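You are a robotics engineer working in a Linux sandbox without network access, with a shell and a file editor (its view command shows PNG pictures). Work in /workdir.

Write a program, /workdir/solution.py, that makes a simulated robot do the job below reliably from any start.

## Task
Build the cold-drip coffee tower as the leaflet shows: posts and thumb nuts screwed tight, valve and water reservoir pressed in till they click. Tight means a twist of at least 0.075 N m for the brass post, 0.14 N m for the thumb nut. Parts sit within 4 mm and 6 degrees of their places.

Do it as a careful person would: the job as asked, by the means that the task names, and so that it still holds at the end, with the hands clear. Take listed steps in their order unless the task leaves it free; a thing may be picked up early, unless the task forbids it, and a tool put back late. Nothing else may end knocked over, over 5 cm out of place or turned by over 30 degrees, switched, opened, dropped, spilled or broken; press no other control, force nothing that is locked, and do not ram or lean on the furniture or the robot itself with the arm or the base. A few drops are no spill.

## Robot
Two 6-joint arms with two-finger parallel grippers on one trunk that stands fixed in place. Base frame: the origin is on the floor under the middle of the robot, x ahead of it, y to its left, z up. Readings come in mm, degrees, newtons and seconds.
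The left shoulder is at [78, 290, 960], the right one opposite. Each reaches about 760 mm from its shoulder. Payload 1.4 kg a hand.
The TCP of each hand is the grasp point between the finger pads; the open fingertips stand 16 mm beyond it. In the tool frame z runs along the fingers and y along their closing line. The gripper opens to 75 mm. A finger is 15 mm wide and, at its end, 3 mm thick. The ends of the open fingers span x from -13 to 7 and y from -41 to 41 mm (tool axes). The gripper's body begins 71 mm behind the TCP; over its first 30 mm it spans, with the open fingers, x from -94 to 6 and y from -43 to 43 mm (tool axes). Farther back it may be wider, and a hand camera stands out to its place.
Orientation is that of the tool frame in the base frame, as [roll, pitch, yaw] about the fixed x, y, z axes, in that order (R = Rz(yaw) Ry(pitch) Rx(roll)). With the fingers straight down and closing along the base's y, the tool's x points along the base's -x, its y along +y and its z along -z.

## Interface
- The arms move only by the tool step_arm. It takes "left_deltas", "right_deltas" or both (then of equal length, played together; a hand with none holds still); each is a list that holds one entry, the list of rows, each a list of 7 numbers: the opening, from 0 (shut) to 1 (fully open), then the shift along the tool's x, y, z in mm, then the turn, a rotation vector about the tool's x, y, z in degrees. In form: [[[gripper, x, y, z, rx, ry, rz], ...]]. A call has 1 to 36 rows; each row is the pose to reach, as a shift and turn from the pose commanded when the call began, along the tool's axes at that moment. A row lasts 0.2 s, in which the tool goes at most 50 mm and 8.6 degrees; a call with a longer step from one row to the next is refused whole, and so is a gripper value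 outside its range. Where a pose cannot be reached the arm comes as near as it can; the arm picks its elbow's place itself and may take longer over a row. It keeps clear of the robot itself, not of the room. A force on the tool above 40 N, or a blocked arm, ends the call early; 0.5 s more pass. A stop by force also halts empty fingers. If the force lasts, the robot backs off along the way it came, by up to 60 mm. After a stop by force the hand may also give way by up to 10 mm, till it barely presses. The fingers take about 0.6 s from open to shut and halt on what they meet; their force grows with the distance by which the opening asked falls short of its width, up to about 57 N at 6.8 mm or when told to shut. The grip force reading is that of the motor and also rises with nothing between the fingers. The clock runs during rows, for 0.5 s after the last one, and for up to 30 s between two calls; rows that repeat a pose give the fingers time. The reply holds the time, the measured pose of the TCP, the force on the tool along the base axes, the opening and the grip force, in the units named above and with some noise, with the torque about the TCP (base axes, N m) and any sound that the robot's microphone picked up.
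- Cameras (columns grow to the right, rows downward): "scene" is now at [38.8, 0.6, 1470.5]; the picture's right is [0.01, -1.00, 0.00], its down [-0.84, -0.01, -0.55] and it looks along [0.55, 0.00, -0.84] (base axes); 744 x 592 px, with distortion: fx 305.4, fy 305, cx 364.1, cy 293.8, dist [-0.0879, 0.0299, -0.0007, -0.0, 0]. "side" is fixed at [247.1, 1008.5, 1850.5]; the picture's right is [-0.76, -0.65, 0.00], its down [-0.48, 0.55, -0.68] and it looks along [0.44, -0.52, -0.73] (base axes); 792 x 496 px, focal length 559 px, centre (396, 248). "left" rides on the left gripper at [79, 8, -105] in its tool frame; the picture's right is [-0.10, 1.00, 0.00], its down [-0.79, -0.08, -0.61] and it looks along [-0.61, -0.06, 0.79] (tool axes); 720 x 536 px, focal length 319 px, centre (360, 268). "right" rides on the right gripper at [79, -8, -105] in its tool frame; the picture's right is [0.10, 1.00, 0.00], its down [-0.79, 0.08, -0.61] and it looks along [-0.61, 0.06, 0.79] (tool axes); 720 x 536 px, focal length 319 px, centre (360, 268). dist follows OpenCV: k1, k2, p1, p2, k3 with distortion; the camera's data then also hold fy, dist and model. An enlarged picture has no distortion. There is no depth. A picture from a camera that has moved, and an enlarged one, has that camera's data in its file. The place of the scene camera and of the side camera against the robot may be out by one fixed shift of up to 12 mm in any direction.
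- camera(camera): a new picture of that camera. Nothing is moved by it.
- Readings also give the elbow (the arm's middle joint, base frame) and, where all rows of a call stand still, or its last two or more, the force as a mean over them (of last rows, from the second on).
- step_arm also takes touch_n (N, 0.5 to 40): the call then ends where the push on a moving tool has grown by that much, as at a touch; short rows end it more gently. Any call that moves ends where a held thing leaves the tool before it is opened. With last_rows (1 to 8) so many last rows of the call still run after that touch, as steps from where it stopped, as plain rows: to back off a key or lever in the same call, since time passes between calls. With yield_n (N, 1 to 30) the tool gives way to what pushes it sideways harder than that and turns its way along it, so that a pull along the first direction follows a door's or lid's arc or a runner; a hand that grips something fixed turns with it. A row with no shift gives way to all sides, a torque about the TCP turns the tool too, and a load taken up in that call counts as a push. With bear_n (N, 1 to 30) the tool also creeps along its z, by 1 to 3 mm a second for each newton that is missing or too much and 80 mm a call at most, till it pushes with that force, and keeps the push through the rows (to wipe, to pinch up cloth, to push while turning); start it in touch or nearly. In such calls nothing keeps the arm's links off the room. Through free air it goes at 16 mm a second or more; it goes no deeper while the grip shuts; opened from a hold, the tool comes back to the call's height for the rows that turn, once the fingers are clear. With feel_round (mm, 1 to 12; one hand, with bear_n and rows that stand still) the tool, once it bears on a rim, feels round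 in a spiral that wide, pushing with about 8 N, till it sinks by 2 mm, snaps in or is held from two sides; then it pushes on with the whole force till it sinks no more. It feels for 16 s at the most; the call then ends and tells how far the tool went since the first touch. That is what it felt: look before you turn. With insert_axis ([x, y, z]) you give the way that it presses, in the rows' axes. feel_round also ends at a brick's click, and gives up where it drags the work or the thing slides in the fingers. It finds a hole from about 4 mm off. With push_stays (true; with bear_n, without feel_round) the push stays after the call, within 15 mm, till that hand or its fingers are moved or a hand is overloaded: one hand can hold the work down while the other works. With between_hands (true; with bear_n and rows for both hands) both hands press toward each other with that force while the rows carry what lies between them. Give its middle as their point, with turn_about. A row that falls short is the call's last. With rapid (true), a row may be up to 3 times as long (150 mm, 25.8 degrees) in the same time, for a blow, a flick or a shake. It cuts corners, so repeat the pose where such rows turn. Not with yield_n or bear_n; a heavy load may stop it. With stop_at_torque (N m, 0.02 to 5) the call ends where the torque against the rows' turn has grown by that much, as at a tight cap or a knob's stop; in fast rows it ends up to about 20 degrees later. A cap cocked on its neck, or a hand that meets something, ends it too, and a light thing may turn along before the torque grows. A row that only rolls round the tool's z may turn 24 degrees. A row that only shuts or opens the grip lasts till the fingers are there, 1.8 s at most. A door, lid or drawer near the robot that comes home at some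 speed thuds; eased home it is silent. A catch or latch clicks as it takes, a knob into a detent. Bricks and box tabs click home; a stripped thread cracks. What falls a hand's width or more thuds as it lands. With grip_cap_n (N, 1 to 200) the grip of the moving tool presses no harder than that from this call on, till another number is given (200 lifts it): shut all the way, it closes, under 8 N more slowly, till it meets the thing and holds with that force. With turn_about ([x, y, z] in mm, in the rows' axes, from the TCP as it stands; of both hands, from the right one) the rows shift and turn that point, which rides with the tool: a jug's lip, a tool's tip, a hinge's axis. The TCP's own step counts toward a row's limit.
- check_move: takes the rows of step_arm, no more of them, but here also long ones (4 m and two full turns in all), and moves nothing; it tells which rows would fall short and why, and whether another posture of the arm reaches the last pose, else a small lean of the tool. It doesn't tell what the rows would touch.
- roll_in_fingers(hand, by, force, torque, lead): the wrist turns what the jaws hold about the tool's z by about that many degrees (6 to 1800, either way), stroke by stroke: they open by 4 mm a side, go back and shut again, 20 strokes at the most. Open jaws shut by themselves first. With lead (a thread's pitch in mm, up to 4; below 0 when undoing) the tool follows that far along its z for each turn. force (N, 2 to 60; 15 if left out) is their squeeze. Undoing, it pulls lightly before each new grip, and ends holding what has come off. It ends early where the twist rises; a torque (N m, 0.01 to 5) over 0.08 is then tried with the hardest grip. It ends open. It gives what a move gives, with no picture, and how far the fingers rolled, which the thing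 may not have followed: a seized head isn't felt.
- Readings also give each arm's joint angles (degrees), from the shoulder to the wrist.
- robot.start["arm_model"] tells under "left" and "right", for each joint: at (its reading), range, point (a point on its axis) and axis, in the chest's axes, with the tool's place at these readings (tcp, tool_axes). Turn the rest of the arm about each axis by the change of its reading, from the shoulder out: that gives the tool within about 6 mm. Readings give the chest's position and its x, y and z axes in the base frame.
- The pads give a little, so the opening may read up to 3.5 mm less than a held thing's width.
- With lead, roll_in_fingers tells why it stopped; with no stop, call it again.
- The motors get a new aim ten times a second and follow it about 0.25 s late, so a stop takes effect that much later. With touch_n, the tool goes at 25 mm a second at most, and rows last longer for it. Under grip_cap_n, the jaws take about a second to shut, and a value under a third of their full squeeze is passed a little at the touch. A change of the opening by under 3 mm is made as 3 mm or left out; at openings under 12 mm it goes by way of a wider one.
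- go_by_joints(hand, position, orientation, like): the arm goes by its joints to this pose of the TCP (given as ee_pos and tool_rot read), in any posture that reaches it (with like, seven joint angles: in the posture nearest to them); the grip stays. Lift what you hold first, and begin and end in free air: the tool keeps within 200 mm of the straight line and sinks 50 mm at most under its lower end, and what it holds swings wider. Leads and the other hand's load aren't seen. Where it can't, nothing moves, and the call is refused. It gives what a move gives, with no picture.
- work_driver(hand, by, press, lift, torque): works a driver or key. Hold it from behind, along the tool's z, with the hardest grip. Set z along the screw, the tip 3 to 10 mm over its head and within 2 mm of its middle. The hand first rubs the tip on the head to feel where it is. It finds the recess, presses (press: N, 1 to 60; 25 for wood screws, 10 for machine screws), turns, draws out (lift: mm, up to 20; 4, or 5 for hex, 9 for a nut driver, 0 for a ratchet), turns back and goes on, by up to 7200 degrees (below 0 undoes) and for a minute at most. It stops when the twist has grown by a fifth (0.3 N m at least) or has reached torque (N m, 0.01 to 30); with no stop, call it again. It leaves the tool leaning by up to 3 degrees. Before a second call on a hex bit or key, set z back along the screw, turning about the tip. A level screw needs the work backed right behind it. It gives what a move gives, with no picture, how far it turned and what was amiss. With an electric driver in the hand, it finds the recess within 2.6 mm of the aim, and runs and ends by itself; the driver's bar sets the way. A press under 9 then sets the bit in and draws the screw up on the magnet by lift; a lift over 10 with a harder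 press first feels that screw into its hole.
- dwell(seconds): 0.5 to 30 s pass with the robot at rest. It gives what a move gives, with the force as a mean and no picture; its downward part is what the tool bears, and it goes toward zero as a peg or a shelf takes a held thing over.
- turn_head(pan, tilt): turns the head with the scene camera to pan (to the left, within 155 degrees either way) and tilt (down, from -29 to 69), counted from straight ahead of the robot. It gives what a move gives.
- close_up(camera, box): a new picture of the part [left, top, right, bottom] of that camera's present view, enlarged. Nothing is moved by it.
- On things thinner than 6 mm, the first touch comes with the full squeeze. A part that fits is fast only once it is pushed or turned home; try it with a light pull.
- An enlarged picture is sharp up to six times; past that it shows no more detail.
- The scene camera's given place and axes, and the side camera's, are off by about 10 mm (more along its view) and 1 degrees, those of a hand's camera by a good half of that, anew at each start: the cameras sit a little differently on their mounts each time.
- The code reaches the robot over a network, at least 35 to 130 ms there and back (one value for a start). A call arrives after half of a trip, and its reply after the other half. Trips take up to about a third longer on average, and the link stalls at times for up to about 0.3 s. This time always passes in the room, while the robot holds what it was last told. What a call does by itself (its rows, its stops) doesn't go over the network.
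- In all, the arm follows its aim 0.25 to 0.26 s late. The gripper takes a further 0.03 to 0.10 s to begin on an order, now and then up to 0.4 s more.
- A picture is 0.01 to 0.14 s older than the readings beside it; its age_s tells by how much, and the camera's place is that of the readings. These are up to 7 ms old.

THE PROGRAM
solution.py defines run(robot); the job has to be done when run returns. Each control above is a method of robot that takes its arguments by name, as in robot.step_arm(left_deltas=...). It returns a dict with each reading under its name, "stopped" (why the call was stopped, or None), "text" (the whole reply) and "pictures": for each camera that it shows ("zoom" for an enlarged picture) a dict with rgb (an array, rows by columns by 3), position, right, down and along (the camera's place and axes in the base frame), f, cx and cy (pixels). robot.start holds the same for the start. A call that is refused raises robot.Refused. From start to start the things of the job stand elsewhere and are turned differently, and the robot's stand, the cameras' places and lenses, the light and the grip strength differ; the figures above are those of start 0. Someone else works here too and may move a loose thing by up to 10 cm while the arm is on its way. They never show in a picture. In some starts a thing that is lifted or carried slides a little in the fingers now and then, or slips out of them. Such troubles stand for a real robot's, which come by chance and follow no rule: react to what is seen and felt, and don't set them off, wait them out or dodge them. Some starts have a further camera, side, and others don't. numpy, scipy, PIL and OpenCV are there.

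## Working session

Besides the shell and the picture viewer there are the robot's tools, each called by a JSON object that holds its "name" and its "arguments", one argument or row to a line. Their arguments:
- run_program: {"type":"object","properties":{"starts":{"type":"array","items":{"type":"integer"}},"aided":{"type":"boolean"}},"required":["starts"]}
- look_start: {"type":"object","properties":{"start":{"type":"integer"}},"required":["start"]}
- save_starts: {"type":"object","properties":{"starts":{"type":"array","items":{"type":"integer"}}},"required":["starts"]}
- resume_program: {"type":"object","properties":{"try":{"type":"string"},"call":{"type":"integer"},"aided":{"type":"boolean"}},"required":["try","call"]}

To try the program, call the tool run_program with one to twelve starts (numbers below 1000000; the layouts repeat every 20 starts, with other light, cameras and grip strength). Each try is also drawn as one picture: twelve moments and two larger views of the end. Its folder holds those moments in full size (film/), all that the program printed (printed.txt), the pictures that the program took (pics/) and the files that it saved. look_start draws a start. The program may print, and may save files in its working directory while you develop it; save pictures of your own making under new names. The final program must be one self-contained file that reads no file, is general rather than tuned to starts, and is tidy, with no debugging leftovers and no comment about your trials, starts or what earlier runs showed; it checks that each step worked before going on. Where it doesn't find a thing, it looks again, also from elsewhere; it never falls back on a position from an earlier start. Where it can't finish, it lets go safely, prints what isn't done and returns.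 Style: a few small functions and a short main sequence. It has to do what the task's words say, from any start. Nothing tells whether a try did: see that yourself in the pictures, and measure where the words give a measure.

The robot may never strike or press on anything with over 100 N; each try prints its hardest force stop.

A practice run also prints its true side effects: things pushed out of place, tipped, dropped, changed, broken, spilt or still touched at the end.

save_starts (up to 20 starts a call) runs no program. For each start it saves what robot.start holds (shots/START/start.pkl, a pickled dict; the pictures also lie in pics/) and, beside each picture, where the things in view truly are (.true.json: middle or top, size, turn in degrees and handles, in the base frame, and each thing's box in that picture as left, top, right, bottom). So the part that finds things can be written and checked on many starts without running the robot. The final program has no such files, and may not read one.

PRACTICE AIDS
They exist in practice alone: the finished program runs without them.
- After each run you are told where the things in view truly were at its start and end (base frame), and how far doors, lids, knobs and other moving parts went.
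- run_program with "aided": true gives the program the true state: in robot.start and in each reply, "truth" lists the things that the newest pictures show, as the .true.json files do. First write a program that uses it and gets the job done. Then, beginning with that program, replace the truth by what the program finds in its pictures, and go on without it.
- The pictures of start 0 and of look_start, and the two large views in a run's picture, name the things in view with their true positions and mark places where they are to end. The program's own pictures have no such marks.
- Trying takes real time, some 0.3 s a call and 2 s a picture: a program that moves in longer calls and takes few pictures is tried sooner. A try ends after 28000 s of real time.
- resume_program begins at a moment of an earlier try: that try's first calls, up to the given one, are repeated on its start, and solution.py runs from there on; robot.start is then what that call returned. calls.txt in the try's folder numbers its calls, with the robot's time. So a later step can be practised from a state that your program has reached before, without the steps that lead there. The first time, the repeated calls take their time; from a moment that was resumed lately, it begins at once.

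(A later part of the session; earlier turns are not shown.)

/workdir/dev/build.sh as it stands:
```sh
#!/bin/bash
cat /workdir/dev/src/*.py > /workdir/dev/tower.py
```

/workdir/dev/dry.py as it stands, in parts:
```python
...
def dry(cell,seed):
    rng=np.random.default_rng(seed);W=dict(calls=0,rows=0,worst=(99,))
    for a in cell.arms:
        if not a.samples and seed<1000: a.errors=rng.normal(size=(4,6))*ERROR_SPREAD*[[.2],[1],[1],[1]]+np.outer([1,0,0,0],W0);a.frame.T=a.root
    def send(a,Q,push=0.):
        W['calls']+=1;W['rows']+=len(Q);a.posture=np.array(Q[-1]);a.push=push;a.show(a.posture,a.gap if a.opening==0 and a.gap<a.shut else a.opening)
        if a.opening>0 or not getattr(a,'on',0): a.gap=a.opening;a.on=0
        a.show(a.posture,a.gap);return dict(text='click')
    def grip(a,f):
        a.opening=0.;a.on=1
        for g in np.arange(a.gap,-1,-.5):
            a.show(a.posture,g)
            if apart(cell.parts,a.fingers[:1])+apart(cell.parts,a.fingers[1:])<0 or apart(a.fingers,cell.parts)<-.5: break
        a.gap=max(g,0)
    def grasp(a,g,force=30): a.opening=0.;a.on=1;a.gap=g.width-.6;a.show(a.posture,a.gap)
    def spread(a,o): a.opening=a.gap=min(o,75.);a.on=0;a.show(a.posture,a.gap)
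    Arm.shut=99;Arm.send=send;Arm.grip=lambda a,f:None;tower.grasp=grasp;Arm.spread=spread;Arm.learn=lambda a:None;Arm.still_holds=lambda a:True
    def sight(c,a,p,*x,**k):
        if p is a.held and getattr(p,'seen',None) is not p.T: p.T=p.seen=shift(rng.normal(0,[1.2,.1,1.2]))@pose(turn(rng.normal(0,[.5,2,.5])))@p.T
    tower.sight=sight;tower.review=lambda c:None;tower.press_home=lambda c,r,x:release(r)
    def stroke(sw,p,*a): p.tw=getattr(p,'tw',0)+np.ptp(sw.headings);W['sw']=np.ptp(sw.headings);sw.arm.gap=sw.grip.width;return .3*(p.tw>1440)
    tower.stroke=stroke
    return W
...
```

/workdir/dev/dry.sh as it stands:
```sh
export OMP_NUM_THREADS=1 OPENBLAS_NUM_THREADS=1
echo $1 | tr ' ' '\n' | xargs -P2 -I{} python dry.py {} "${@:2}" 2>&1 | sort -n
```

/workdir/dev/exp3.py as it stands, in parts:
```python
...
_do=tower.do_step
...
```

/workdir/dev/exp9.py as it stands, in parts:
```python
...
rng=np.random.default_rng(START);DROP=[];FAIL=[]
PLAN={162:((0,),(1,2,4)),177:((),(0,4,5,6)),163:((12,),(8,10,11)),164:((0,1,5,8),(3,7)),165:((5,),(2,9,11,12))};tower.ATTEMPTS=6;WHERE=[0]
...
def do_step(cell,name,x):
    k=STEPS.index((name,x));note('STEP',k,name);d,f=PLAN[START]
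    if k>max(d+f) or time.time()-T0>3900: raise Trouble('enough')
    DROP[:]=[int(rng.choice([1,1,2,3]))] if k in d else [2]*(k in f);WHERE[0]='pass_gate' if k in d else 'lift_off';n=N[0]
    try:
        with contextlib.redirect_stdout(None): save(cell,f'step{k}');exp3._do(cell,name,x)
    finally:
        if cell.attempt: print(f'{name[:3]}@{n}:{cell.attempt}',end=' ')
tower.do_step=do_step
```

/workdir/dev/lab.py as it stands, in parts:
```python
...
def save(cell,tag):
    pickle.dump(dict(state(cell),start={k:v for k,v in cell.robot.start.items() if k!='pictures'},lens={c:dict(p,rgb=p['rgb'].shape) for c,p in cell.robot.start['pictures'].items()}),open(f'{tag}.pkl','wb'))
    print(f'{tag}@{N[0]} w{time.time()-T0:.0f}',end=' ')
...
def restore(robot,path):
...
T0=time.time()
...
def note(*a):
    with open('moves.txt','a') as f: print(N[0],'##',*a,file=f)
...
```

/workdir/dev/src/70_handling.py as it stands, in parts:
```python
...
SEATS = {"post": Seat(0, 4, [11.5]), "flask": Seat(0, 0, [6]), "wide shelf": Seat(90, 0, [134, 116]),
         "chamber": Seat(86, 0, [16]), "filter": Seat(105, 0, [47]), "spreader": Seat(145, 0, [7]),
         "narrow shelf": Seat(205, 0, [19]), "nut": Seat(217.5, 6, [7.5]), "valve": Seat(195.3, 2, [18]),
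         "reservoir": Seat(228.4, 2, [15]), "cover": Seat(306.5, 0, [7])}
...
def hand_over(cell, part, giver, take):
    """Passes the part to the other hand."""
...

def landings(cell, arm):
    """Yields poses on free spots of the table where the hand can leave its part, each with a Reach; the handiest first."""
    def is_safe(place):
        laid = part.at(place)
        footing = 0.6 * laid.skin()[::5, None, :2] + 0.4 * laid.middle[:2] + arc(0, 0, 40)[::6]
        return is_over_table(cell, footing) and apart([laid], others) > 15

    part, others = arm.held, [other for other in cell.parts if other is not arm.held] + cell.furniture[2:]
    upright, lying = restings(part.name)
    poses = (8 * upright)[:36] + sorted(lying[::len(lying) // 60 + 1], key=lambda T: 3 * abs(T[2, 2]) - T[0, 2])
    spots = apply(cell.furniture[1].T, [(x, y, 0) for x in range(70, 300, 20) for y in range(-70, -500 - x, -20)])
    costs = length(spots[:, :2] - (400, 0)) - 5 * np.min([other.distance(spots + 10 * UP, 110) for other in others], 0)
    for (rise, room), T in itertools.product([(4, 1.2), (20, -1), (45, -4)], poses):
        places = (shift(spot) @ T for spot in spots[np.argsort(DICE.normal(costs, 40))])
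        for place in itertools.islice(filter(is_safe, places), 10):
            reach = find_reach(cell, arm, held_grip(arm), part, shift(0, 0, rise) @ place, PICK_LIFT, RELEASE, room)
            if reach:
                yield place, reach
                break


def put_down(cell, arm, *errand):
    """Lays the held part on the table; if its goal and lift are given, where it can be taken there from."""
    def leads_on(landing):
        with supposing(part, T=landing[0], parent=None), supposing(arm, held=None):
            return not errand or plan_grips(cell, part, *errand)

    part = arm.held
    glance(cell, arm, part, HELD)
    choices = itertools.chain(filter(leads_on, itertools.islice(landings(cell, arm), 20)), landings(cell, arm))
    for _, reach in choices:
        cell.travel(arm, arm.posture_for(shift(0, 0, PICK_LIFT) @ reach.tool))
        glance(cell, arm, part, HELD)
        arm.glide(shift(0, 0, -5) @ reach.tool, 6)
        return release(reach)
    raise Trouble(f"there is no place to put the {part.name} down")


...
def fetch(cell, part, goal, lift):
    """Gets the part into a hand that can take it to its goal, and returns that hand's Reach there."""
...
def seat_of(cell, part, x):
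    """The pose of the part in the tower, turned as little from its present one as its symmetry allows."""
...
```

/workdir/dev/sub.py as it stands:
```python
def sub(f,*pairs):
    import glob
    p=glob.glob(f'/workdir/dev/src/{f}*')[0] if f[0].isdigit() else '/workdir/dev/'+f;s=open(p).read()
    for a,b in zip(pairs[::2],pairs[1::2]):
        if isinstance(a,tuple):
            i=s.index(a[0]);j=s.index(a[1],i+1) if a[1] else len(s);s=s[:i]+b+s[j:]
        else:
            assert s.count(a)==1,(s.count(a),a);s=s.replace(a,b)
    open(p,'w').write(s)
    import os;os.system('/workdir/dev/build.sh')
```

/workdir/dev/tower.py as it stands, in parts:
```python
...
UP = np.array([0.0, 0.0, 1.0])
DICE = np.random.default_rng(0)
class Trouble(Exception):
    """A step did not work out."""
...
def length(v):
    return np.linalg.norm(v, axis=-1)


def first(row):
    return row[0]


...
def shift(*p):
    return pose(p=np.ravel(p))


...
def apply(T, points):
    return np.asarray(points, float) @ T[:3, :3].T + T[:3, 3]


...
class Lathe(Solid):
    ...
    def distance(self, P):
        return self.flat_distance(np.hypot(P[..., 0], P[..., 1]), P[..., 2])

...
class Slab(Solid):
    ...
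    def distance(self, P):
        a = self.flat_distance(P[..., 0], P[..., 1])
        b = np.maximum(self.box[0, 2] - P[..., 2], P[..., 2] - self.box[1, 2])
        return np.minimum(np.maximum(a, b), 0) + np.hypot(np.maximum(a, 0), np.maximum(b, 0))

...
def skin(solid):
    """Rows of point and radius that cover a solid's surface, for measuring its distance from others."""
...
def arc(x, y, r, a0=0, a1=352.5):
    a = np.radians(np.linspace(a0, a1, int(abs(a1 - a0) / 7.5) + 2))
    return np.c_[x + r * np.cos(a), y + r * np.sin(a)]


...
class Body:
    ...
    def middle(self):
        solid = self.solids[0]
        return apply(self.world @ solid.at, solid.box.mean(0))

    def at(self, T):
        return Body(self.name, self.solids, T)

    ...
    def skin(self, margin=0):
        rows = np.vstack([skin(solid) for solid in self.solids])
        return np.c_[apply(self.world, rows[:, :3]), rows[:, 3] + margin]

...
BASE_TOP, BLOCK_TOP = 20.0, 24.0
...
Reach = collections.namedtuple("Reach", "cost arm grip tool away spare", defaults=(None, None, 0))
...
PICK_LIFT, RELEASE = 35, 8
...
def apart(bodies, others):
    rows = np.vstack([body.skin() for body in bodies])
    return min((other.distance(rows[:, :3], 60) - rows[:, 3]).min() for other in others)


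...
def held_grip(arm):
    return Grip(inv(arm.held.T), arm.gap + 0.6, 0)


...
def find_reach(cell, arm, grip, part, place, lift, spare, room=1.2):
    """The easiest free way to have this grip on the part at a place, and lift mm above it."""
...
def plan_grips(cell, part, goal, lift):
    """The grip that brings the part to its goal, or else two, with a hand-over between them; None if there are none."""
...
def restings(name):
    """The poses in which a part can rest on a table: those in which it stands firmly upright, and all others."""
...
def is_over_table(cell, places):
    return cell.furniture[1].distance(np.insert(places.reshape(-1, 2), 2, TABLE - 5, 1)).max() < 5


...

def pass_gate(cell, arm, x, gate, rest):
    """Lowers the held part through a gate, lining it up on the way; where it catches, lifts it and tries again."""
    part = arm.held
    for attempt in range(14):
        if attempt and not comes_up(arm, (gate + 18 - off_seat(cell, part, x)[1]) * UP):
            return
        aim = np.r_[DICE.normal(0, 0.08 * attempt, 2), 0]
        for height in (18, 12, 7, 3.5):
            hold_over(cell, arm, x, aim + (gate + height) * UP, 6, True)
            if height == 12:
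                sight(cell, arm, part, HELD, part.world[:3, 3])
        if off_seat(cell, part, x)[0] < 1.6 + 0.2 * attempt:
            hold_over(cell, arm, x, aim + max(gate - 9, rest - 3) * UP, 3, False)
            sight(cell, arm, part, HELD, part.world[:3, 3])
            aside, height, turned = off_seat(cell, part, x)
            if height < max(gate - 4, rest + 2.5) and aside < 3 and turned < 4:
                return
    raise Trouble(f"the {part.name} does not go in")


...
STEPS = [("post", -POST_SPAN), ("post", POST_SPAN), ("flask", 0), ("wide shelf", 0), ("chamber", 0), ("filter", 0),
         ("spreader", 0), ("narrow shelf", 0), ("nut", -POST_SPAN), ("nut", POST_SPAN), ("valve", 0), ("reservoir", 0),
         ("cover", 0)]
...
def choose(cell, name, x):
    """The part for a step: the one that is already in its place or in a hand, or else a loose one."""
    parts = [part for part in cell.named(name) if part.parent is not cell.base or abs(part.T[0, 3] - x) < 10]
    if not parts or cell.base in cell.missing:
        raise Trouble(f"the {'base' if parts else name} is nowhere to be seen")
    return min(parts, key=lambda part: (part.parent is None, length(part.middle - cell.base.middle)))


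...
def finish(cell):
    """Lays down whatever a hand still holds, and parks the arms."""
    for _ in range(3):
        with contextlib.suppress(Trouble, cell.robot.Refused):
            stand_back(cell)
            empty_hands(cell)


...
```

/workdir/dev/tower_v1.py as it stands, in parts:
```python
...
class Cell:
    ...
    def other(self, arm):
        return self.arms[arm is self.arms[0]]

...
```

```bash
cd /workdir/dev; export OMP_NUM_THREADS=1 OPENBLAS_NUM_THREADS=1; cat > /tmp/e.py <<'EOF'
import sys,re; sys.path.insert(0,'/workdir/dev')
from sub import sub
s=open('/workdir/dev/src/70_handling.py').read()
old=s[s.index('def landings('):s.index('def put_down(')]
new='''def free_places(cell, part):
    """Yields, for each way in which the part can rest, some safe poses on free spots of the table; the handiest first."""
    def is_safe(place):
        laid = part.at(place)
        footing = 0.6 * laid.skin()[::5, None, :2] + 0.4 * laid.middle[:2] + arc(0, 0, 40)[::6]
        return is_over_table(cell, footing) and apart([laid], others) > 15

    others = [other for other in cell.parts if other is not part] + cell.furniture[2:]
    upright, lying = restings(part.name)
    spots = apply(cell.furniture[1].T, [(x, y, 0) for x in range(70, 300, 20) for y in range(-70, -500 - x, -20)])
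    costs = length(spots[:, :2] - (400, 0)) - 5 * np.min([other.distance(spots + 10 * UP, 110) for other in others], 0)
    for T in (8 * upright)[:36] + sorted(lying[::len(lying) // 60 + 1], key=lambda T: 3 * abs(T[2, 2]) - T[0, 2]):
        yield itertools.islice(filter(is_safe, [shift(spot) @ T for spot in spots[np.argsort(DICE.normal(costs, 40))]]), 10)


def landings(cell, arm):
    """Yields poses on the table in which the hand can leave its part, each with a Reach."""
    for rise, room in (4, 1.2), (20, -1), (45, -4):
        for places in free_places(cell, arm.held):
            for place in places:
                reach = find_reach(cell, arm, held_grip(arm), arm.held, shift(0, 0, rise) @ place, PICK_LIFT, RELEASE, room)
                if reach:
                    yield place, reach
                    break


def change_hands(cell, arm):
    """Passes the held part to the other hand, in a grip with which that one can lay it on the table."""
    for places in free_places(cell, arm.held):
        for place in itertools.islice(places, 1):
            plan = plan_grips(cell, arm.held, shift(0, 0, 4) @ place, PICK_LIFT)
            if plan:
                return hand_over(cell, arm.held, arm, plan[1])


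'''
sub('70',old,new,'''    raise Trouble(f"there is no place to put the {part.name} down")
''','''    change_hands(cell, arm)
    raise Trouble(f"the {arm.name} hand could not put the {part.name} down")
''')
EOF
python3 /tmp/e.py; cat > t75.py <<'EOF'
from dry import *
for s in map(int,sys.argv[1:]):
  for K in (3,7):
    cell=restore(None,f'cells/{s%20+20}.pkl');tower.DICE=np.random.default_rng(s);W=dry(cell,s);out=[];cell.robot=type('R',(),dict(Refused=KeyError))
    for n,x in STEPS[:K]:
        part=choose(cell,n,x);part.parent=cell.base;part.T=shift(x,0,BASE_TOP+SEATS[n].height)
    n,x=STEPS[K]
    part=choose(cell,n,x);T0=part.T
    try: r=fetch(cell,part,shift(0,0,SEATS[n].rest)@seat_of(cell,part,x),SEATS[n].gates[0]+20)
    except Trouble as e: print(s,n,e);continue
    t=time.time();finish(cell)
    print(s,n,T0[:2,3].round(),'%.0fs'%(time.time()-t),[a.held for a in cell.arms],part.middle.round(),flush=True)
EOF
(timeout 240 python3 t75.py 0 2 6 8 > /tmp/o1 2>&1 & timeout 240 python3 t75.py 1 5 7 9 > /tmp/o2 2>&1; wait); cat /tmp/o1 /tmp/o2 | sort -n
```

```text
                       ~~~~~~~~~^^^^^^^^^^^^^
                       ~~~~~~~~~^^^^^^^^^^^^^
                  ~~~~~~^^^^^^
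                  ~~~~~~^^^^^^
                ^^^^^^^^^^^^^^^^^
                ^^^^^^^^^^^^^^^^^
             ~~~~~~~~~^^^^^^^^^^^^
             ~~~~~~~~~^^^^^^^^^^^^
    check_hold(cell, arm)
    check_hold(cell, arm)
    find_in_hand(cell, cell.look(arm, before), part)
    find_in_hand(cell, cell.look(arm, before), part)
    return View(self.robot.camera(camera=camera.name)["pictures"][camera.name], camera)
    return View(self.robot.camera(camera=camera.name)["pictures"][camera.name], camera)
    stand_back(cell)
    stand_back(cell)
    t=time.time();finish(cell)
    t=time.time();finish(cell)
    views = [self.view(arm.camera), self.view(self.head, point, 130)]
    views = [self.view(arm.camera), self.view(self.head, point, 130)]
    ~~~~~~~~~~^^^^^^
    ~~~~~~~~~~^^^^^^
    ~~~~~~~~~~^^^^^^^^^^^
    ~~~~~~~~~~^^^^^^^^^^^
  File "/workdir/dev/t75.py", line 11, in <module>
  File "/workdir/dev/t75.py", line 11, in <module>
  File "/workdir/dev/tower.py", line 1021, in view
  File "/workdir/dev/tower.py", line 1021, in view
  File "/workdir/dev/tower.py", line 1054, in look
  File "/workdir/dev/tower.py", line 1054, in look
  File "/workdir/dev/tower.py", line 1953, in check_hold
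  File "/workdir/dev/tower.py", line 1953, in check_hold
  File "/workdir/dev/tower.py", line 1966, in stand_back
  File "/workdir/dev/tower.py", line 1966, in stand_back
  File "/workdir/dev/tower.py", line 2228, in finish
  File "/workdir/dev/tower.py", line 2228, in finish
AttributeError: type object 'R' has no attribute 'camera'
AttributeError: type object 'R' has no attribute 'camera'
Traceback (most recent call last):
Traceback (most recent call last):
```

```bash
cd /workdir/dev; export OMP_NUM_THREADS=1 OPENBLAS_NUM_THREADS=1; sed -i 's/tower.sight=sight;tower.review/tower.check_hold=lambda c,a:None;tower.sight=sight;tower.review/' dry.py
(timeout 240 python3 t75.py 0 2 6 8 > /tmp/o1 2>&1 & timeout 240 python3 t75.py 1 5 7 9 > /tmp/o2 2>&1; wait); cat /tmp/o1 /tmp/o2
```

```text
0 wide shelf [501.  42.] 59s [None, None] [480. 217. 745.]
0 narrow shelf [350. -51.] 5s [None, None] [388. -29. 745.]
2 wide shelf [458.  68.] 16s [None, None] [476. 226. 745.]
2 narrow shelf [307.  59.] 6s [None, None] [ 371. -103.  745.]
6 wide shelf [531.  36.] 58s [None, None] [561. 197. 745.]
6 narrow shelf [453.  67.] 7s [None, None] [504. 128. 786.]
1 wide shelf [422.  19.] 39s [None, None] [392.  -4. 745.]
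1 narrow shelf [309.  36.] 6s [None, None] [359.  60. 745.]
5 wide shelf [472.  91.] 64s [None, None] [426.  77. 745.]
5 narrow shelf [337. -43.] 5s [None, None] [383.  -2. 745.]
7 wide shelf [442. 248.] 36s [None, None] [472.  93. 745.]
7 narrow shelf [341. 159.] 6s [None, None] [374.  71. 745.]
9 wide shelf [505. -82.] 26s [None, None] [413. 140. 745.]
9 narrow shelf [417. -73.] 5s [None, None] [407.  20. 745.]
```

```bash
cd /workdir/dev; cat exp3.py; cat /workdir/runs/044_start164/solution.py; sed -n 1,30p lab.py; (time bash dry.sh "80 81") 2>&1 | tail -6
```

```text
"""whole job under the harness; conf.py: FROM (step to resume at, None = whole), TO"""
from lab import *
import lab,re,conf
KNOWN=set()
_get=Spy.__getattr__
def get(s,k):
    f=_get(s,k)
    def g(**a):
        r=f(**a)
        for line in r['text'].splitlines():
            key=re.sub(r'[-\d.]+','',line)[:60]
            if key not in KNOWN or re.search('sound|click|thud|crack|hear|left the|slid',line):
                KNOWN.add(key)
                with open('odd.txt','a') as o: print(N[0],k,line[:300],file=o)
        return r
    return g
Spy.__getattr__=get
def report(cell,name):
    if not cell.robot.truth: return
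    cell.view(cell.head);b=[t for t in cell.robot.truth if NAME.get(t['name'])=='base']
    for t in cell.robot.truth:
        if NAME.get(t['name'])==name and b and length(np.subtract(t['centre'],b[0]['centre'])[:2])<100: print(name,(rot('z',-b[0]['yaw'])@np.subtract(t['centre'],[*b[0]['centre'][:2],0])).round().astype(int),t['tilt'] or '',end='')
    print(end='| ')
_do=tower.do_step
def do_step(cell,name,x,*a):
    k=STEPS.index((name,x));save(cell,f'step{k}');note('STEP',k,name)
    if k>=conf.TO: raise SystemError('stop')
    WATCH[:]=[1] if name in conf.WATCH and cell.robot.truth else [];CELL[:]=[cell]
    _do(cell,name,x,*a);report(cell,name)
tower.do_step=do_step
_init=Trouble.__init__
def init(s,*a):
    _init(s,*a);note('TROUBLE',*a,[f.name for f in traceback.extract_stack()[-7:-1]])
Trouble.__init__=init
@guarded
def run(robot):
    k=conf.FROM
    if k is not None:
        cell=restore(robot,getattr(conf,'STATE',None) or latest(f'step{k}'));tower.Cell=lambda r:cell;tower.get_ready=lambda c:None;tower.STEPS=STEPS[k:]
    tower.run(robot)
import sys
sys.path.insert(0,'/workdir/dev')
from exp9 import run
"""dev harness: logging, overlays, state pickles"""
from dv import *
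import tower,time,os,traceback
LOG=[];N=[0]
class Spy:
    def __init__(s,robot): s.r=robot;s.start=robot.start;s.Refused=robot.Refused;s.truth=robot.start.get('truth');s.t=robot.start.get('time_s',0)
    def __getattr__(s,k):
        def f(**a):
            r=getattr(s.r,k)(**a);N[0]+=1;s.last=r
            if r.get('truth'): s.truth=r['truth']
            if 'time_s' in r: s.t=r['time_s']
            if r.get('stopped'): print(f'[{N[0]}] STOPPED',r['stopped'])
            for key in r:
                if 'sound' in key or 'hear' in key: print(f'[{N[0]}]',key,r[key])
            return r
        return f
def state(cell):
    B=cell.parts+cell.furniture+[b for a in cell.arms for b in (a.hand,)]
    ix=lambda b:None if b not in B else B.index(b)
    return dict(n=N[0],head=cell.head.T,parts=[(b.name,b.T,ix(b.parent)) for b in cell.parts],furn=[(b.name,b.world) for b in cell.furniture],
      extra={k:v for k,v in vars(cell).items() if isinstance(v,(int,float,str,np.ndarray))},
      arms=[dict({k:v for k,v in vars(a).items() if isinstance(v,(float,int,np.ndarray)) or k=='samples'},cam=a.camera.T,fr=a.frame.T,held=ix(a.held)) for a in cell.arms])
def save(cell,tag):
    pickle.dump(dict(state(cell),start={k:v for k,v in cell.robot.start.items() if k!='pictures'},lens={c:dict(p,rgb=p['rgb'].shape) for c,p in cell.robot.start['pictures'].items()}),open(f'{tag}.pkl','wb'))
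    print(f'{tag}@{N[0]} w{time.time()-T0:.0f}',end=' ')
class Fake:
    Refused=Exception;t=0
def restore(robot,path):
    S=pickle.load(open(path,'rb'));robot=robot or Fake()
    robot.start=dict(S['start'],pictures={c:dict(p,rgb=np.zeros(p['rgb'],np.uint8)) for c,p in S['lens'].items()})
80 125s poR48 poR90 flL wiRL chL fiL spLR naRL nuL90 nuR96 vaL reL coLR
81 110s poR72 poR90 flL wiRL chL fiL spL naRL nuL96 nuR126 vaR reL coL

real	2m5.337s
user	3m53.739s
sys	0m0.699s
```

```bash
cd /workdir; cmp solution.py dev/tower_v10.py && echo "solution = v10"; ls runs | tail -3; diff dev/tower_v11a.py dev/tower.py; python3 -m pyflakes dev/tower.py 2>&1 | head; awk 'length>135' dev/tower.py | wc -l
```

```text
solution = v10
044_start164
044_start165
044_start177
1376c1376
< def likeness(view, part, spots):
---
> def likeness(view, part, spots, hiding=()):
1378c1378,1382
<     colour = view.colour(0.85 * part.skin()[::3, :3] + 0.15 * part.middle) - view.colour(spots)
---
>     points = 0.85 * part.skin()[::3, :3] + 0.15 * part.middle
>     for body in hiding:
>         hidden = body.hides(points, view.camera.world[:3, 3], 0)
>         points = points[~hidden | hidden.all()]
>     colour = view.colour(points) - view.colour(spots)
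1400a1405,1408
> def is_over_table(cell, places):
>     return cell.furniture[1].distance(np.insert(places.reshape(-1, 2), 2, TABLE - 5, 1)).max() < 5
> 
> 
1406,1407c1414,1415
<     return (cell.furniture[1].distance(np.array([[*part.middle[:2], TABLE - 5]]))[0] < 5 and below.max() > -3
<             and depths.max() < 4 and np.mean(depths > 2) < 0.1 and not twins)
---
>     return (is_over_table(cell, part.middle[:2]) and below.max() > -3 and depths.max() < 4 and np.mean(depths > 2) < 0.1
>             and not twins)
1412c1420
<     others = cell.movables + cell.furniture[2:]
---
>     others, holders = cell.movables + cell.furniture[2:], holders_of(cell, part)
1415c1423
<             shown, whole = (np.array([len(Outline(view, part, hiding)) for view in views]) for hiding in (others, []))
---
>             shown, whole = (np.array([len(Outline(view, part, hiding)) for view in views]) for hiding in (others, holders))
1417c1425,1426
<             tint = max(likeness(view, part, table_spots(cell)) for view in itertools.compress(views, clear >= 0.7 * clear.max()))
---
>             clearest = itertools.compress(views, clear >= 0.7 * clear.max())
>             tint = max(likeness(view, part, table_spots(cell), holders) for view in clearest)
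1590c1599
<     before, trials = part.middle, []
---
>     before, fingers, trials = part.middle, next(arm.fingers for arm in cell.arms if arm.held is part), []
1593c1602,1603
<         trials.append((agreement({part: match}, 60) - length(part.middle - before) / 700, part.T))
---
>         squeezed = max(-apart(fingers, [part]) - 2, 0)
>         trials.append((agreement({part: match}, 60) - length(part.middle - before) / 700 - min(squeezed, 1.5) / 15, part.T))
1722,1724c1732,1739
< def landings(cell, arm):
<     """Yields poses on free spots of the table where the hand can leave its part, each with a Reach; the handiest first."""
<     part, others = arm.held, [other for other in cell.parts if other is not arm.held] + cell.furniture[2:]
---
> def free_places(cell, part):
>     """Yields, for each way in which the part can rest, some safe poses on free spots of the table; the handiest first."""
>     def is_safe(place):
>         laid = part.at(place)
>         footing = 0.6 * laid.skin()[::5, None, :2] + 0.4 * laid.middle[:2] + arc(0, 0, 40)[::6]
>         return is_over_table(cell, footing) and apart([laid], others) > 15
> 
>     others = [other for other in cell.parts if other is not part] + cell.furniture[2:]
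1726d1740
<     poses = (8 * upright)[:36] + sorted(lying[::len(lying) // 60 + 1], key=lambda T: 3 * abs(T[2, 2]) - T[0, 2])
1729,1735c1743,1764
<     for (rise, room), T in itertools.product([(4, 1.2), (20, -1), (45, -4)], poses):
<         places = (shift(spot) @ T for spot in spots[np.argsort(DICE.normal(costs, 40))])
<         for place in itertools.islice((place for place in places if apart([part.at(place)], others) > 15), 10):
<             reach = find_reach(cell, arm, held_grip(arm), part, shift(0, 0, rise) @ place, PICK_LIFT, RELEASE, room)
<             if reach:
<                 yield place, reach
<                 break
---
>     for T in (8 * upright)[:36] + sorted(lying[::len(lying) // 60 + 1], key=lambda T: 3 * abs(T[2, 2]) - T[0, 2]):
>         yield itertools.islice(filter(is_safe, [shift(spot) @ T for spot in spots[np.argsort(DICE.normal(costs, 40))]]), 10)
> 
> 
> def landings(cell, arm):
>     """Yields poses on the table in which the hand can leave its part, each with a Reach."""
>     for rise, room in (4, 1.2), (20, -1), (45, -4):
>         for places in free_places(cell, arm.held):
>             for place in places:
>                 reach = find_reach(cell, arm, held_grip(arm), arm.held, shift(0, 0, rise) @ place, PICK_LIFT, RELEASE, room)
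>                 if reach:
>                     yield place, reach
>                     break
> 
> 
> def change_hands(cell, arm):
>     """Passes the held part to the other hand, in a grip with which that one can lay it on the table."""
>     for places in free_places(cell, arm.held):
>         for place in itertools.islice(places, 1):
>             plan = plan_grips(cell, arm.held, shift(0, 0, 4) @ place, PICK_LIFT)
>             if plan:
>                 return hand_over(cell, arm.held, arm, plan[1])
1752c1781,1782
<     raise Trouble(f"there is no place to put the {part.name} down")
---
>     change_hands(cell, arm)
>     raise Trouble(f"the {arm.name} hand could not put the {part.name} down")
1815a1846,1849
> def holders_of(cell, part):
>     return [holder for holder in cell.named(HOLDERS.get(part.name)) if holder.parent is cell.base]
> 
> 
1818c1852
<     place = next((holder.T[:2, 3] for holder in cell.named(HOLDERS.get(part.name)) if holder.parent is cell.base), (x, 0))
---
>     place = next((holder.T[:2, 3] for holder in holders_of(cell, part)), (x, 0))
python3.13: No module named pyflakes
0
```

```bash
cd /workdir/dev; cat > exp10.py <<'EOF'
"""practice only: post and filter let fall over their seats; the wide shelf laid down again from its last grip"""
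from exp9 import *
import exp9
PLAN.update({164:((0,1),(-1,)),165:((5,),(-1,))});LAST={164:3,165:5};ONCE=[START==164]
_gate=tower.pass_gate
def pass_gate(cell,arm,*a):
    if arm.held.name=='wide shelf' and ONCE[0]:
        ONCE[0]=False;tower.finish(cell);print('finish',[a.held for a in cell.arms],end=' ');raise Trouble('laid down')
    return _gate(cell,arm,*a)
tower.pass_gate=pass_gate
def do_step(cell,name,x):
    k=STEPS.index((name,x));note('STEP',k,name);d,f=PLAN[START]
    if k>LAST[START] or time.time()-T0>1000: raise Trouble('enough')
    DROP[:]=[int(rng.choice([1,1,2,3]))] if k in d else [];WHERE[0]='pass_gate';n=N[0]
    try:
        with contextlib.redirect_stdout(None): save(cell,f'step{k}');exp3._do(cell,name,x)
    finally:
        if cell.attempt: print(f'{name[:3]}@{n}:{cell.attempt}',end=' ')
tower.do_step=do_step;tower.ATTEMPTS=3
EOF
printf "import sys\nsys.path.insert(0,'/workdir/dev')\nfrom exp10 import run\n" > /workdir/solution.py; cp tower.py tower_v11.py
```

```text
(no output)
```

{"name": "run_program", "arguments": {
  "starts": [164,165],
  "aided": true
}}

```text
start 164: the program ran to its end; ended at 515 s after 239 calls; force stops 0; side effects: none; picture: runs/045_start164/film.png
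truly, at the start (base frame, mm): drip tower base middle [570.0, -165.0, 755.0], turned -103.0 degrees; wide-holed shelf middle [430.0, -150.0, 746.0], turned -108.0 degrees; narrow-holed shelf middle [293.0, -80.0, 746.0], turned 80.0 degrees; coffee flask middle [445.0, 20.0, 777.0], turned 83.0 degrees; amber brewing chamber middle [419.0, 141.0, 773.0], turned -158.0 degrees; steel filter middle [420.0, -287.0, 759.0], turned 75.0 degrees; drip spreader middle [675.0, 149.0, 749.0], turned 135.0 degrees; reservoir cover middle [581.0, 10.0, 754.0], turned 43.0 degrees; brass post middle [529.0, -449.0, 876.0], turned -104.0 degrees; thumb nut middle [459.0, -421.0, 776.0], turned -104.0 degrees; brass post middle [513.0, -512.0, 876.0], turned -104.0 degrees; thumb nut middle [443.0, -484.0, 776.0], turned -104.0 degrees; drip valve middle [479.0, -339.0, 766.0], turned -104.0 degrees; water reservoir middle [541.0, -359.0, 792.0], turned -104.0 degrees; parts block middle [500.0, -421.0, 757.0], turned -104.0 degrees
truly, at the end (base frame, mm): drip tower base middle [570.0, -165.0, 755.0], turned -104.0 degrees; wide-holed shelf middle [430.0, -150.0, 746.0], turned -108.0 degrees; narrow-holed shelf middle [293.0, -80.0, 746.0], turned 80.0 degrees; coffee flask middle [445.0, 20.0, 777.0], turned 83.0 degrees; amber brewing chamber middle [419.0, 141.0, 773.0], turned -158.0 degrees; steel filter middle [420.0, -287.0, 759.0], turned 75.0 degrees; drip spreader middle [675.0, 149.0, 749.0], turned 135.0 degrees; reservoir cover middle [581.0, 10.0, 754.0], turned 43.0 degrees; brass post middle [588.0, -92.0, 872.0], turned -66.0 degrees; thumb nut middle [459.0, -421.0, 776.0], turned -104.0 degrees; brass post middle [541.0, 95.0, 748.0], turned -90.0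 degrees; thumb nut middle [443.0, -484.0, 776.0], turned -104.0 degrees; drip valve middle [479.0, -339.0, 766.0], turned -104.0 degrees; water reservoir middle [541.0, -359.0, 792.0], turned -104.0 degrees
pos@55:1 pos@159:2 Stopping, as the post could not be mounted. Not done: post, flask, wide shelf, chamber, filter, spreader, narrow shelf, nut, nut, valve, reservoir, cover.

start 165: the program ran to its end; ended at 795 s after 398 calls; force stops 0; side effects: none; picture: runs/045_start165/film.png
truly, at the start (base frame, mm): drip tower base middle [589.0, 80.0, 755.0], turned -85.0 degrees; wide-holed shelf middle [472.0, 92.0, 746.0], turned -91.0 degrees; narrow-holed shelf middle [339.0, -43.0, 746.0], turned 80.0 degrees; coffee flask middle [483.0, 392.0, 777.0], turned 88.0 degrees; amber brewing chamber middle [393.0, 361.0, 773.0], turned 83.0 degrees; steel filter middle [445.0, -35.0, 759.0], turned -92.0 degrees; drip spreader middle [521.0, 273.0, 749.0], turned 178.0 degrees; reservoir cover middle [448.0, 234.0, 754.0], turned 179.0 degrees; brass post middle [584.0, -168.0, 876.0], turned -91.0 degrees; thumb nut middle [510.0, -156.0, 776.0], turned -91.0 degrees; brass post middle [583.0, -233.0, 876.0], turned -91.0 degrees; thumb nut middle [508.0, -221.0, 776.0], turned -91.0 degrees; drip valve middle [645.0, -85.0, 756.0], turned 55.0 degrees; water reservoir middle [346.0, 165.0, 769.0], turned 142.0 degrees; parts block middle [550.0, -147.0, 757.0], turned -91.0 degrees; leaflet middle [775.0, 211.0, 873.0], turned -94.0 degrees
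truly, at the end (base frame, mm): drip tower base middle [589.0, 81.0, 755.0], turned -85.0 degrees; wide-holed shelf middle [472.0, 92.0, 746.0], turned -91.0 degrees; narrow-holed shelf middle [339.0, -43.0, 746.0], turned 80.0 degrees; coffee flask middle [483.0, 392.0, 777.0], turned 88.0 degrees; amber brewing chamber middle [393.0, 361.0, 773.0], turned 83.0 degrees; steel filter middle [445.0, -35.0, 759.0], turned -92.0 degrees; drip spreader middle [521.0, 273.0, 749.0], turned 178.0 degrees; reservoir cover middle [448.0, 234.0, 754.0], turned 179.0 degrees; brass post middle [582.0, 156.0, 872.0], turned -66.0 degrees; thumb nut middle [526.0, -137.0, 776.0], turned -106.0 degrees; brass post middle [596.0, 6.0, 872.0], turned -76.0 degrees; thumb nut middle [508.0, -199.0, 776.0], turned -107.0 degrees; drip valve middle [665.0, -94.0, 756.0], turned -16.0 degrees; water reservoir middle [346.0, 165.0, 769.0], turned 142.0 degrees; menu stand middle [386.0, 664.0, 1006.0], turned -99.0 degrees
pos@53:2 Stopping, as enough. Not done: flask, wide shelf, chamber, filter, spreader, narrow shelf, nut, nut, valve, reservoir, cover.
```

```bash
cd /workdir; cp dev/tower_v10.py solution.py; for s in 164 165; do grep -h "TROUBLE\|FIND\|STEP\|PLAN" runs/045_start$s/moves.txt | cut -c1-170; echo; done
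```

```text
55 ## STEP 0 post
62 ## PLAN post 0.1s [('right', 4, 15.8, 71, 30)]
79 ## TROUBLE dropped ['pass_gate', 'pass_gate', 'hold_over', 'glide', 'follow', 'send']
159 ## STEP 1 post
169 ## PLAN post 0.1s [('right', 3, 15.8, 71, 30)]
187 ## TROUBLE dropped ['pass_gate', 'pass_gate', 'hold_over', 'glide', 'follow', 'send']
190 ## TROUBLE the post has slipped out of the fingers ['do_step', 'stand_back', 'check_hold', 'still_holds', 'step', 'step']
201 ## FIND post 1 0.91 51s [ 678. -158.  747.] 91 true [([588.0, -92.0, 872.0], 0), ([674.0, -151.0, 748.0], 90)]
201 ## PLAN post 7.5s None
214 ## PLAN post 9.5s [('left', 18, 15.8, 77, -15), ('right', 8, 11, 126, 30)]
223 ## TROUBLE the post had to be laid better first ['run', 'do_step', 'do_step', 'mount', 'set_in', 'fetch']
232 ## PLAN post 7.7s [('left', 22, 15.8, 37, -15), ('right', 9, 11, 126, 38)]
237 ## TROUBLE the post has been moved ['do_step', 'do_step', 'mount', 'set_in', 'fetch', 'pick']
237 ## TROUBLE the post could not be mounted ['<module>', 'run', 'run', 'run', 'do_step', 'do_step']

53 ## STEP 0 post
60 ## PLAN post 0.1s [('left', 6, 15.8, 71, 30)]
90 ## TROUBLE the base is not where it was expected ['do_step', 'mount', 'set_in', 'pass_gate', 'pass_gate', 'sight']
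100 ## TROUBLE the left arm is off its course ['do_step', 'stand_back', 'park', 'travel', 'follow', 'follow']
200 ## STEP 1 post
210 ## PLAN post 0.1s [('right', 4, 15.8, 71, 30)]
394 ## STEP 2 flask
394 ## TROUBLE enough ['_run_code', '<module>', 'run', 'run', 'run', 'do_step']
```

```bash
cd /workdir/runs/045_start165; awk '$1>=74 && $1<=112' moves.txt | sed 's/bias \[[^]]*\]//' | cut -c1-260; ls | grep -E "^v00(8|9)|^v01(0)"
```

```text
76 LOOK 0.74 ['left', 'scene', 'right'] left [ 0.32  1.42 -1.1 ] 0.07 right [ 0.67 -0.05 -0.85] 0.07 | base 1411,0.71 [-0.47  4.57 -0.01] [ 0.02  0.02 -0.06] | post 175,0.79 [ 2.91 -0.22 -4.76] [-0.03  1.36  0.06]
77 124.8 l 6 p [576.5 159.3 859.6] lag [-0.38  0.39  0.08 -1.46 -0.5  -0.05] -++--+  gap 15.2 25.6 F [0.4, -0.3, 0.1] [0.01, 0.01, 0.05]
78 126.2 l 4 p [576.9 159.6 855.3] lag [-0.27  0.51  0.04 -1.53 -0.24  0.08] -++--+  gap 15.2 26.3 F [-0.9, -0.1, 1.2] [0.08, 0.07, -0.01]
81 LOOK 0.74 ['left', 'scene', 'right'] left [0.26 0.09 0.67] 0.12 right [-0.05  0.12 -0.1 ] 0.02 | base 1471,0.71 [-0.34  0.36 -0.01] [0.   0.02 0.18] | post 179,0.81 [ 1.54 -0.    0.07] [ 0.02  0.05 -0.04]
82 128.9 l 4 p [577.5 160.5 855.8] lag [ 0.25  1.09  0.04 -1.87  0.52 -0.03] +++-++  gap 15.2 26.0 F [-4.7, 0.8, 2.7] [0.04, 0.03, 0.01]
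83 130.6 l 5 p [577.4 159.4 855.7] lag [ 0.18  1.83 -0.17 -1.91  0.45 -0.07] +++-++  gap 15.2 26.0 F [-6.3, 1.5, 5.2] [-0.02, 0.1, -0.04]
83 ## post aside 0.9 height 22.2 turned 0.7
84 133.2 l 10 p [587.4 160.  858.6] lag [ 0.23  2.54 -0.04  0.73 -0.5   0.01] +++-++  gap 15.2 25.5 F [-5.0, 2.2, 6.3] [-0.02, 0.1, 0.03]
87 LOOK 0.51 ['left', 'scene', 'right'] left [1.11 0.34 0.51] 0.38 right [-0.08 -0.35  0.53] 0.08 | base 1414,0.31 [2.66 0.26 0.01] [ 0.    0.02 -0.89] | post 165,0.39 [-1.24 -2.03  3.27] [ 0.57 -1.03 -1.03]
90 LOOK 0.58 ['left', 'scene', 'right'] left [3.16 2.2  1.52] 1.12 right [ 2.48 -4.07  2.36] 0.71 | base 1406,0.41 [6.93 1.41 0.19] [-0.05  0.07  0.04] | post 215,0.78 [ 6.95 -0.05  1.61] [-0.04  0.47  0.04]
90 ## TROUBLE the base is not where it was expected ['do_step', 'mount', 'set_in', 'pass_gate', 'pass_gate', 'sight']
91 142.7 r 10 p [ 495.2 -406.5 1131.2] lag [-0.29 -0.62 -1.16  0.88  0.14  0.23] ---+++  gap 74.9 0.1 F [0.5, -0.5, -1.0] [-0.03, -0.01, 0.0]
92 145.2 r 9 p [ 190.3 -543.6 1287.4] lag [-0.76 -0.52 -0.44  0.5  -0.46  0.16] ---+++  gap 74.9 0.0 F [0.5, -0.6, 0.3] [0.0, 0.01, 0.05]
93 147.4 l 8 p [587.6 160.  858.7] lag [ 0.23  2.52 -0.05  0.82 -0.5   0.01] +++-++  gap 15.2 26.5 F [-6.63, 2.29, 6.77] [-0.05, 0.03, 0.01]
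96 152.5 l 1 p [588.5 161.6 860.9] lag [ 0.35  2.74  0.02  0.71 -0.71  0.01] +++-++  gap 24.2 0.1 F [-0.31, 0.31, 0.49] [0.0, -0.02, 0.0]
97 154.9 l 9 p [542.6 171.2 880.7] lag [-0.22 -1.85 -2.99  7.12 -1.06  0.29] +-+-++  gap 24.2 0.0 F [0.8, 0.6, -0.9] [0.04, 0.04, -0.02]
98 158.2 l 9 p [ 481.1  358.3 1020.7] lag [-0.58  2.32 -8.67  8.75 -1.33 -1.33] ---+--  gap 24.2 0.1 F [0.5, -1.4, -1.0] [-0.01, 0.02, 0.02]
99 161.1 l 11 p [ 159.4  549.9 1257.9] lag [ 14.73   8.6  -16.15   7.43  14.33   0.28] ---+--  gap 24.2 0.0 F [0.8, 0.9, -0.6] [0.03, 0.0, -0.01]
100 ## TROUBLE the left arm is off its course ['do_step', 'stand_back', 'park', 'travel', 'follow', 'follow']
101 163.6 l 5 p [ 198.   559.9 1285.5] lag [ 0.16  0.26 -0.82  0.84  0.26  0.07] ++-++0  gap 24.2 0.1 F [-1.0, -0.2, -2.1] [0.07, -0.01, 0.0]
108 LOOK 0.81 ['scene'] | base 613,0.75 [ 0.15 -0.06  0.  ] [-0.    0.01  0.01] | block 385,0.86 [-0.12  0.02  0.  ] [-0.01 -0.02 -0.01] | wide shelf 343,0.95 [-0.05 -0.02 -0.  ] [ 0.   -0.   -0.01] | narrow shelf 290,0.94 [-0.07  0.01 -0.  ] [-0.    0.   -0.0
108 ## post aside 0.8 height 7.2 turned 4.1
109 168.8 l 12 p [534.  206.6 963.1] lag [ 0.22  0.74  0.93 -0.76 -0.65 -0.4 ] +++---  gap 74.9 0.0 F [0.6, 0.0, -0.2] [0.01, 0.05, 0.02]
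111 LOOK 0.73 ['left', 'scene'] left [ 0.03 -0.07  0.9 ] 0.13 | base 1032,0.73 [-0.    0.05 -0.01] [0.01 0.03 0.07] | post 446,0.47 [-3.29 -0.87 -0.18] [-0.07  0.18  0.  ]
111 ## post aside 2.6 height 7.0 turned 4.3
112 173.0 l 12 p [ 193.2  549.8 1294.6] lag [-0.54 -0.35  0.61 -0.61  0.02  0.35] ---+++  gap 74.9 0.1 F [-0.6, -0.6, -1.4] [0.05, 0.0, -0.02]
v0081l0.jpg
v0081r2.jpg
v0081s1.jpg
v0087l0.jpg
v0087r2.jpg
v0087s1.jpg
v0090l0.jpg
v0090r2.jpg
v0090s1.jpg
v0108s0.jpg
```

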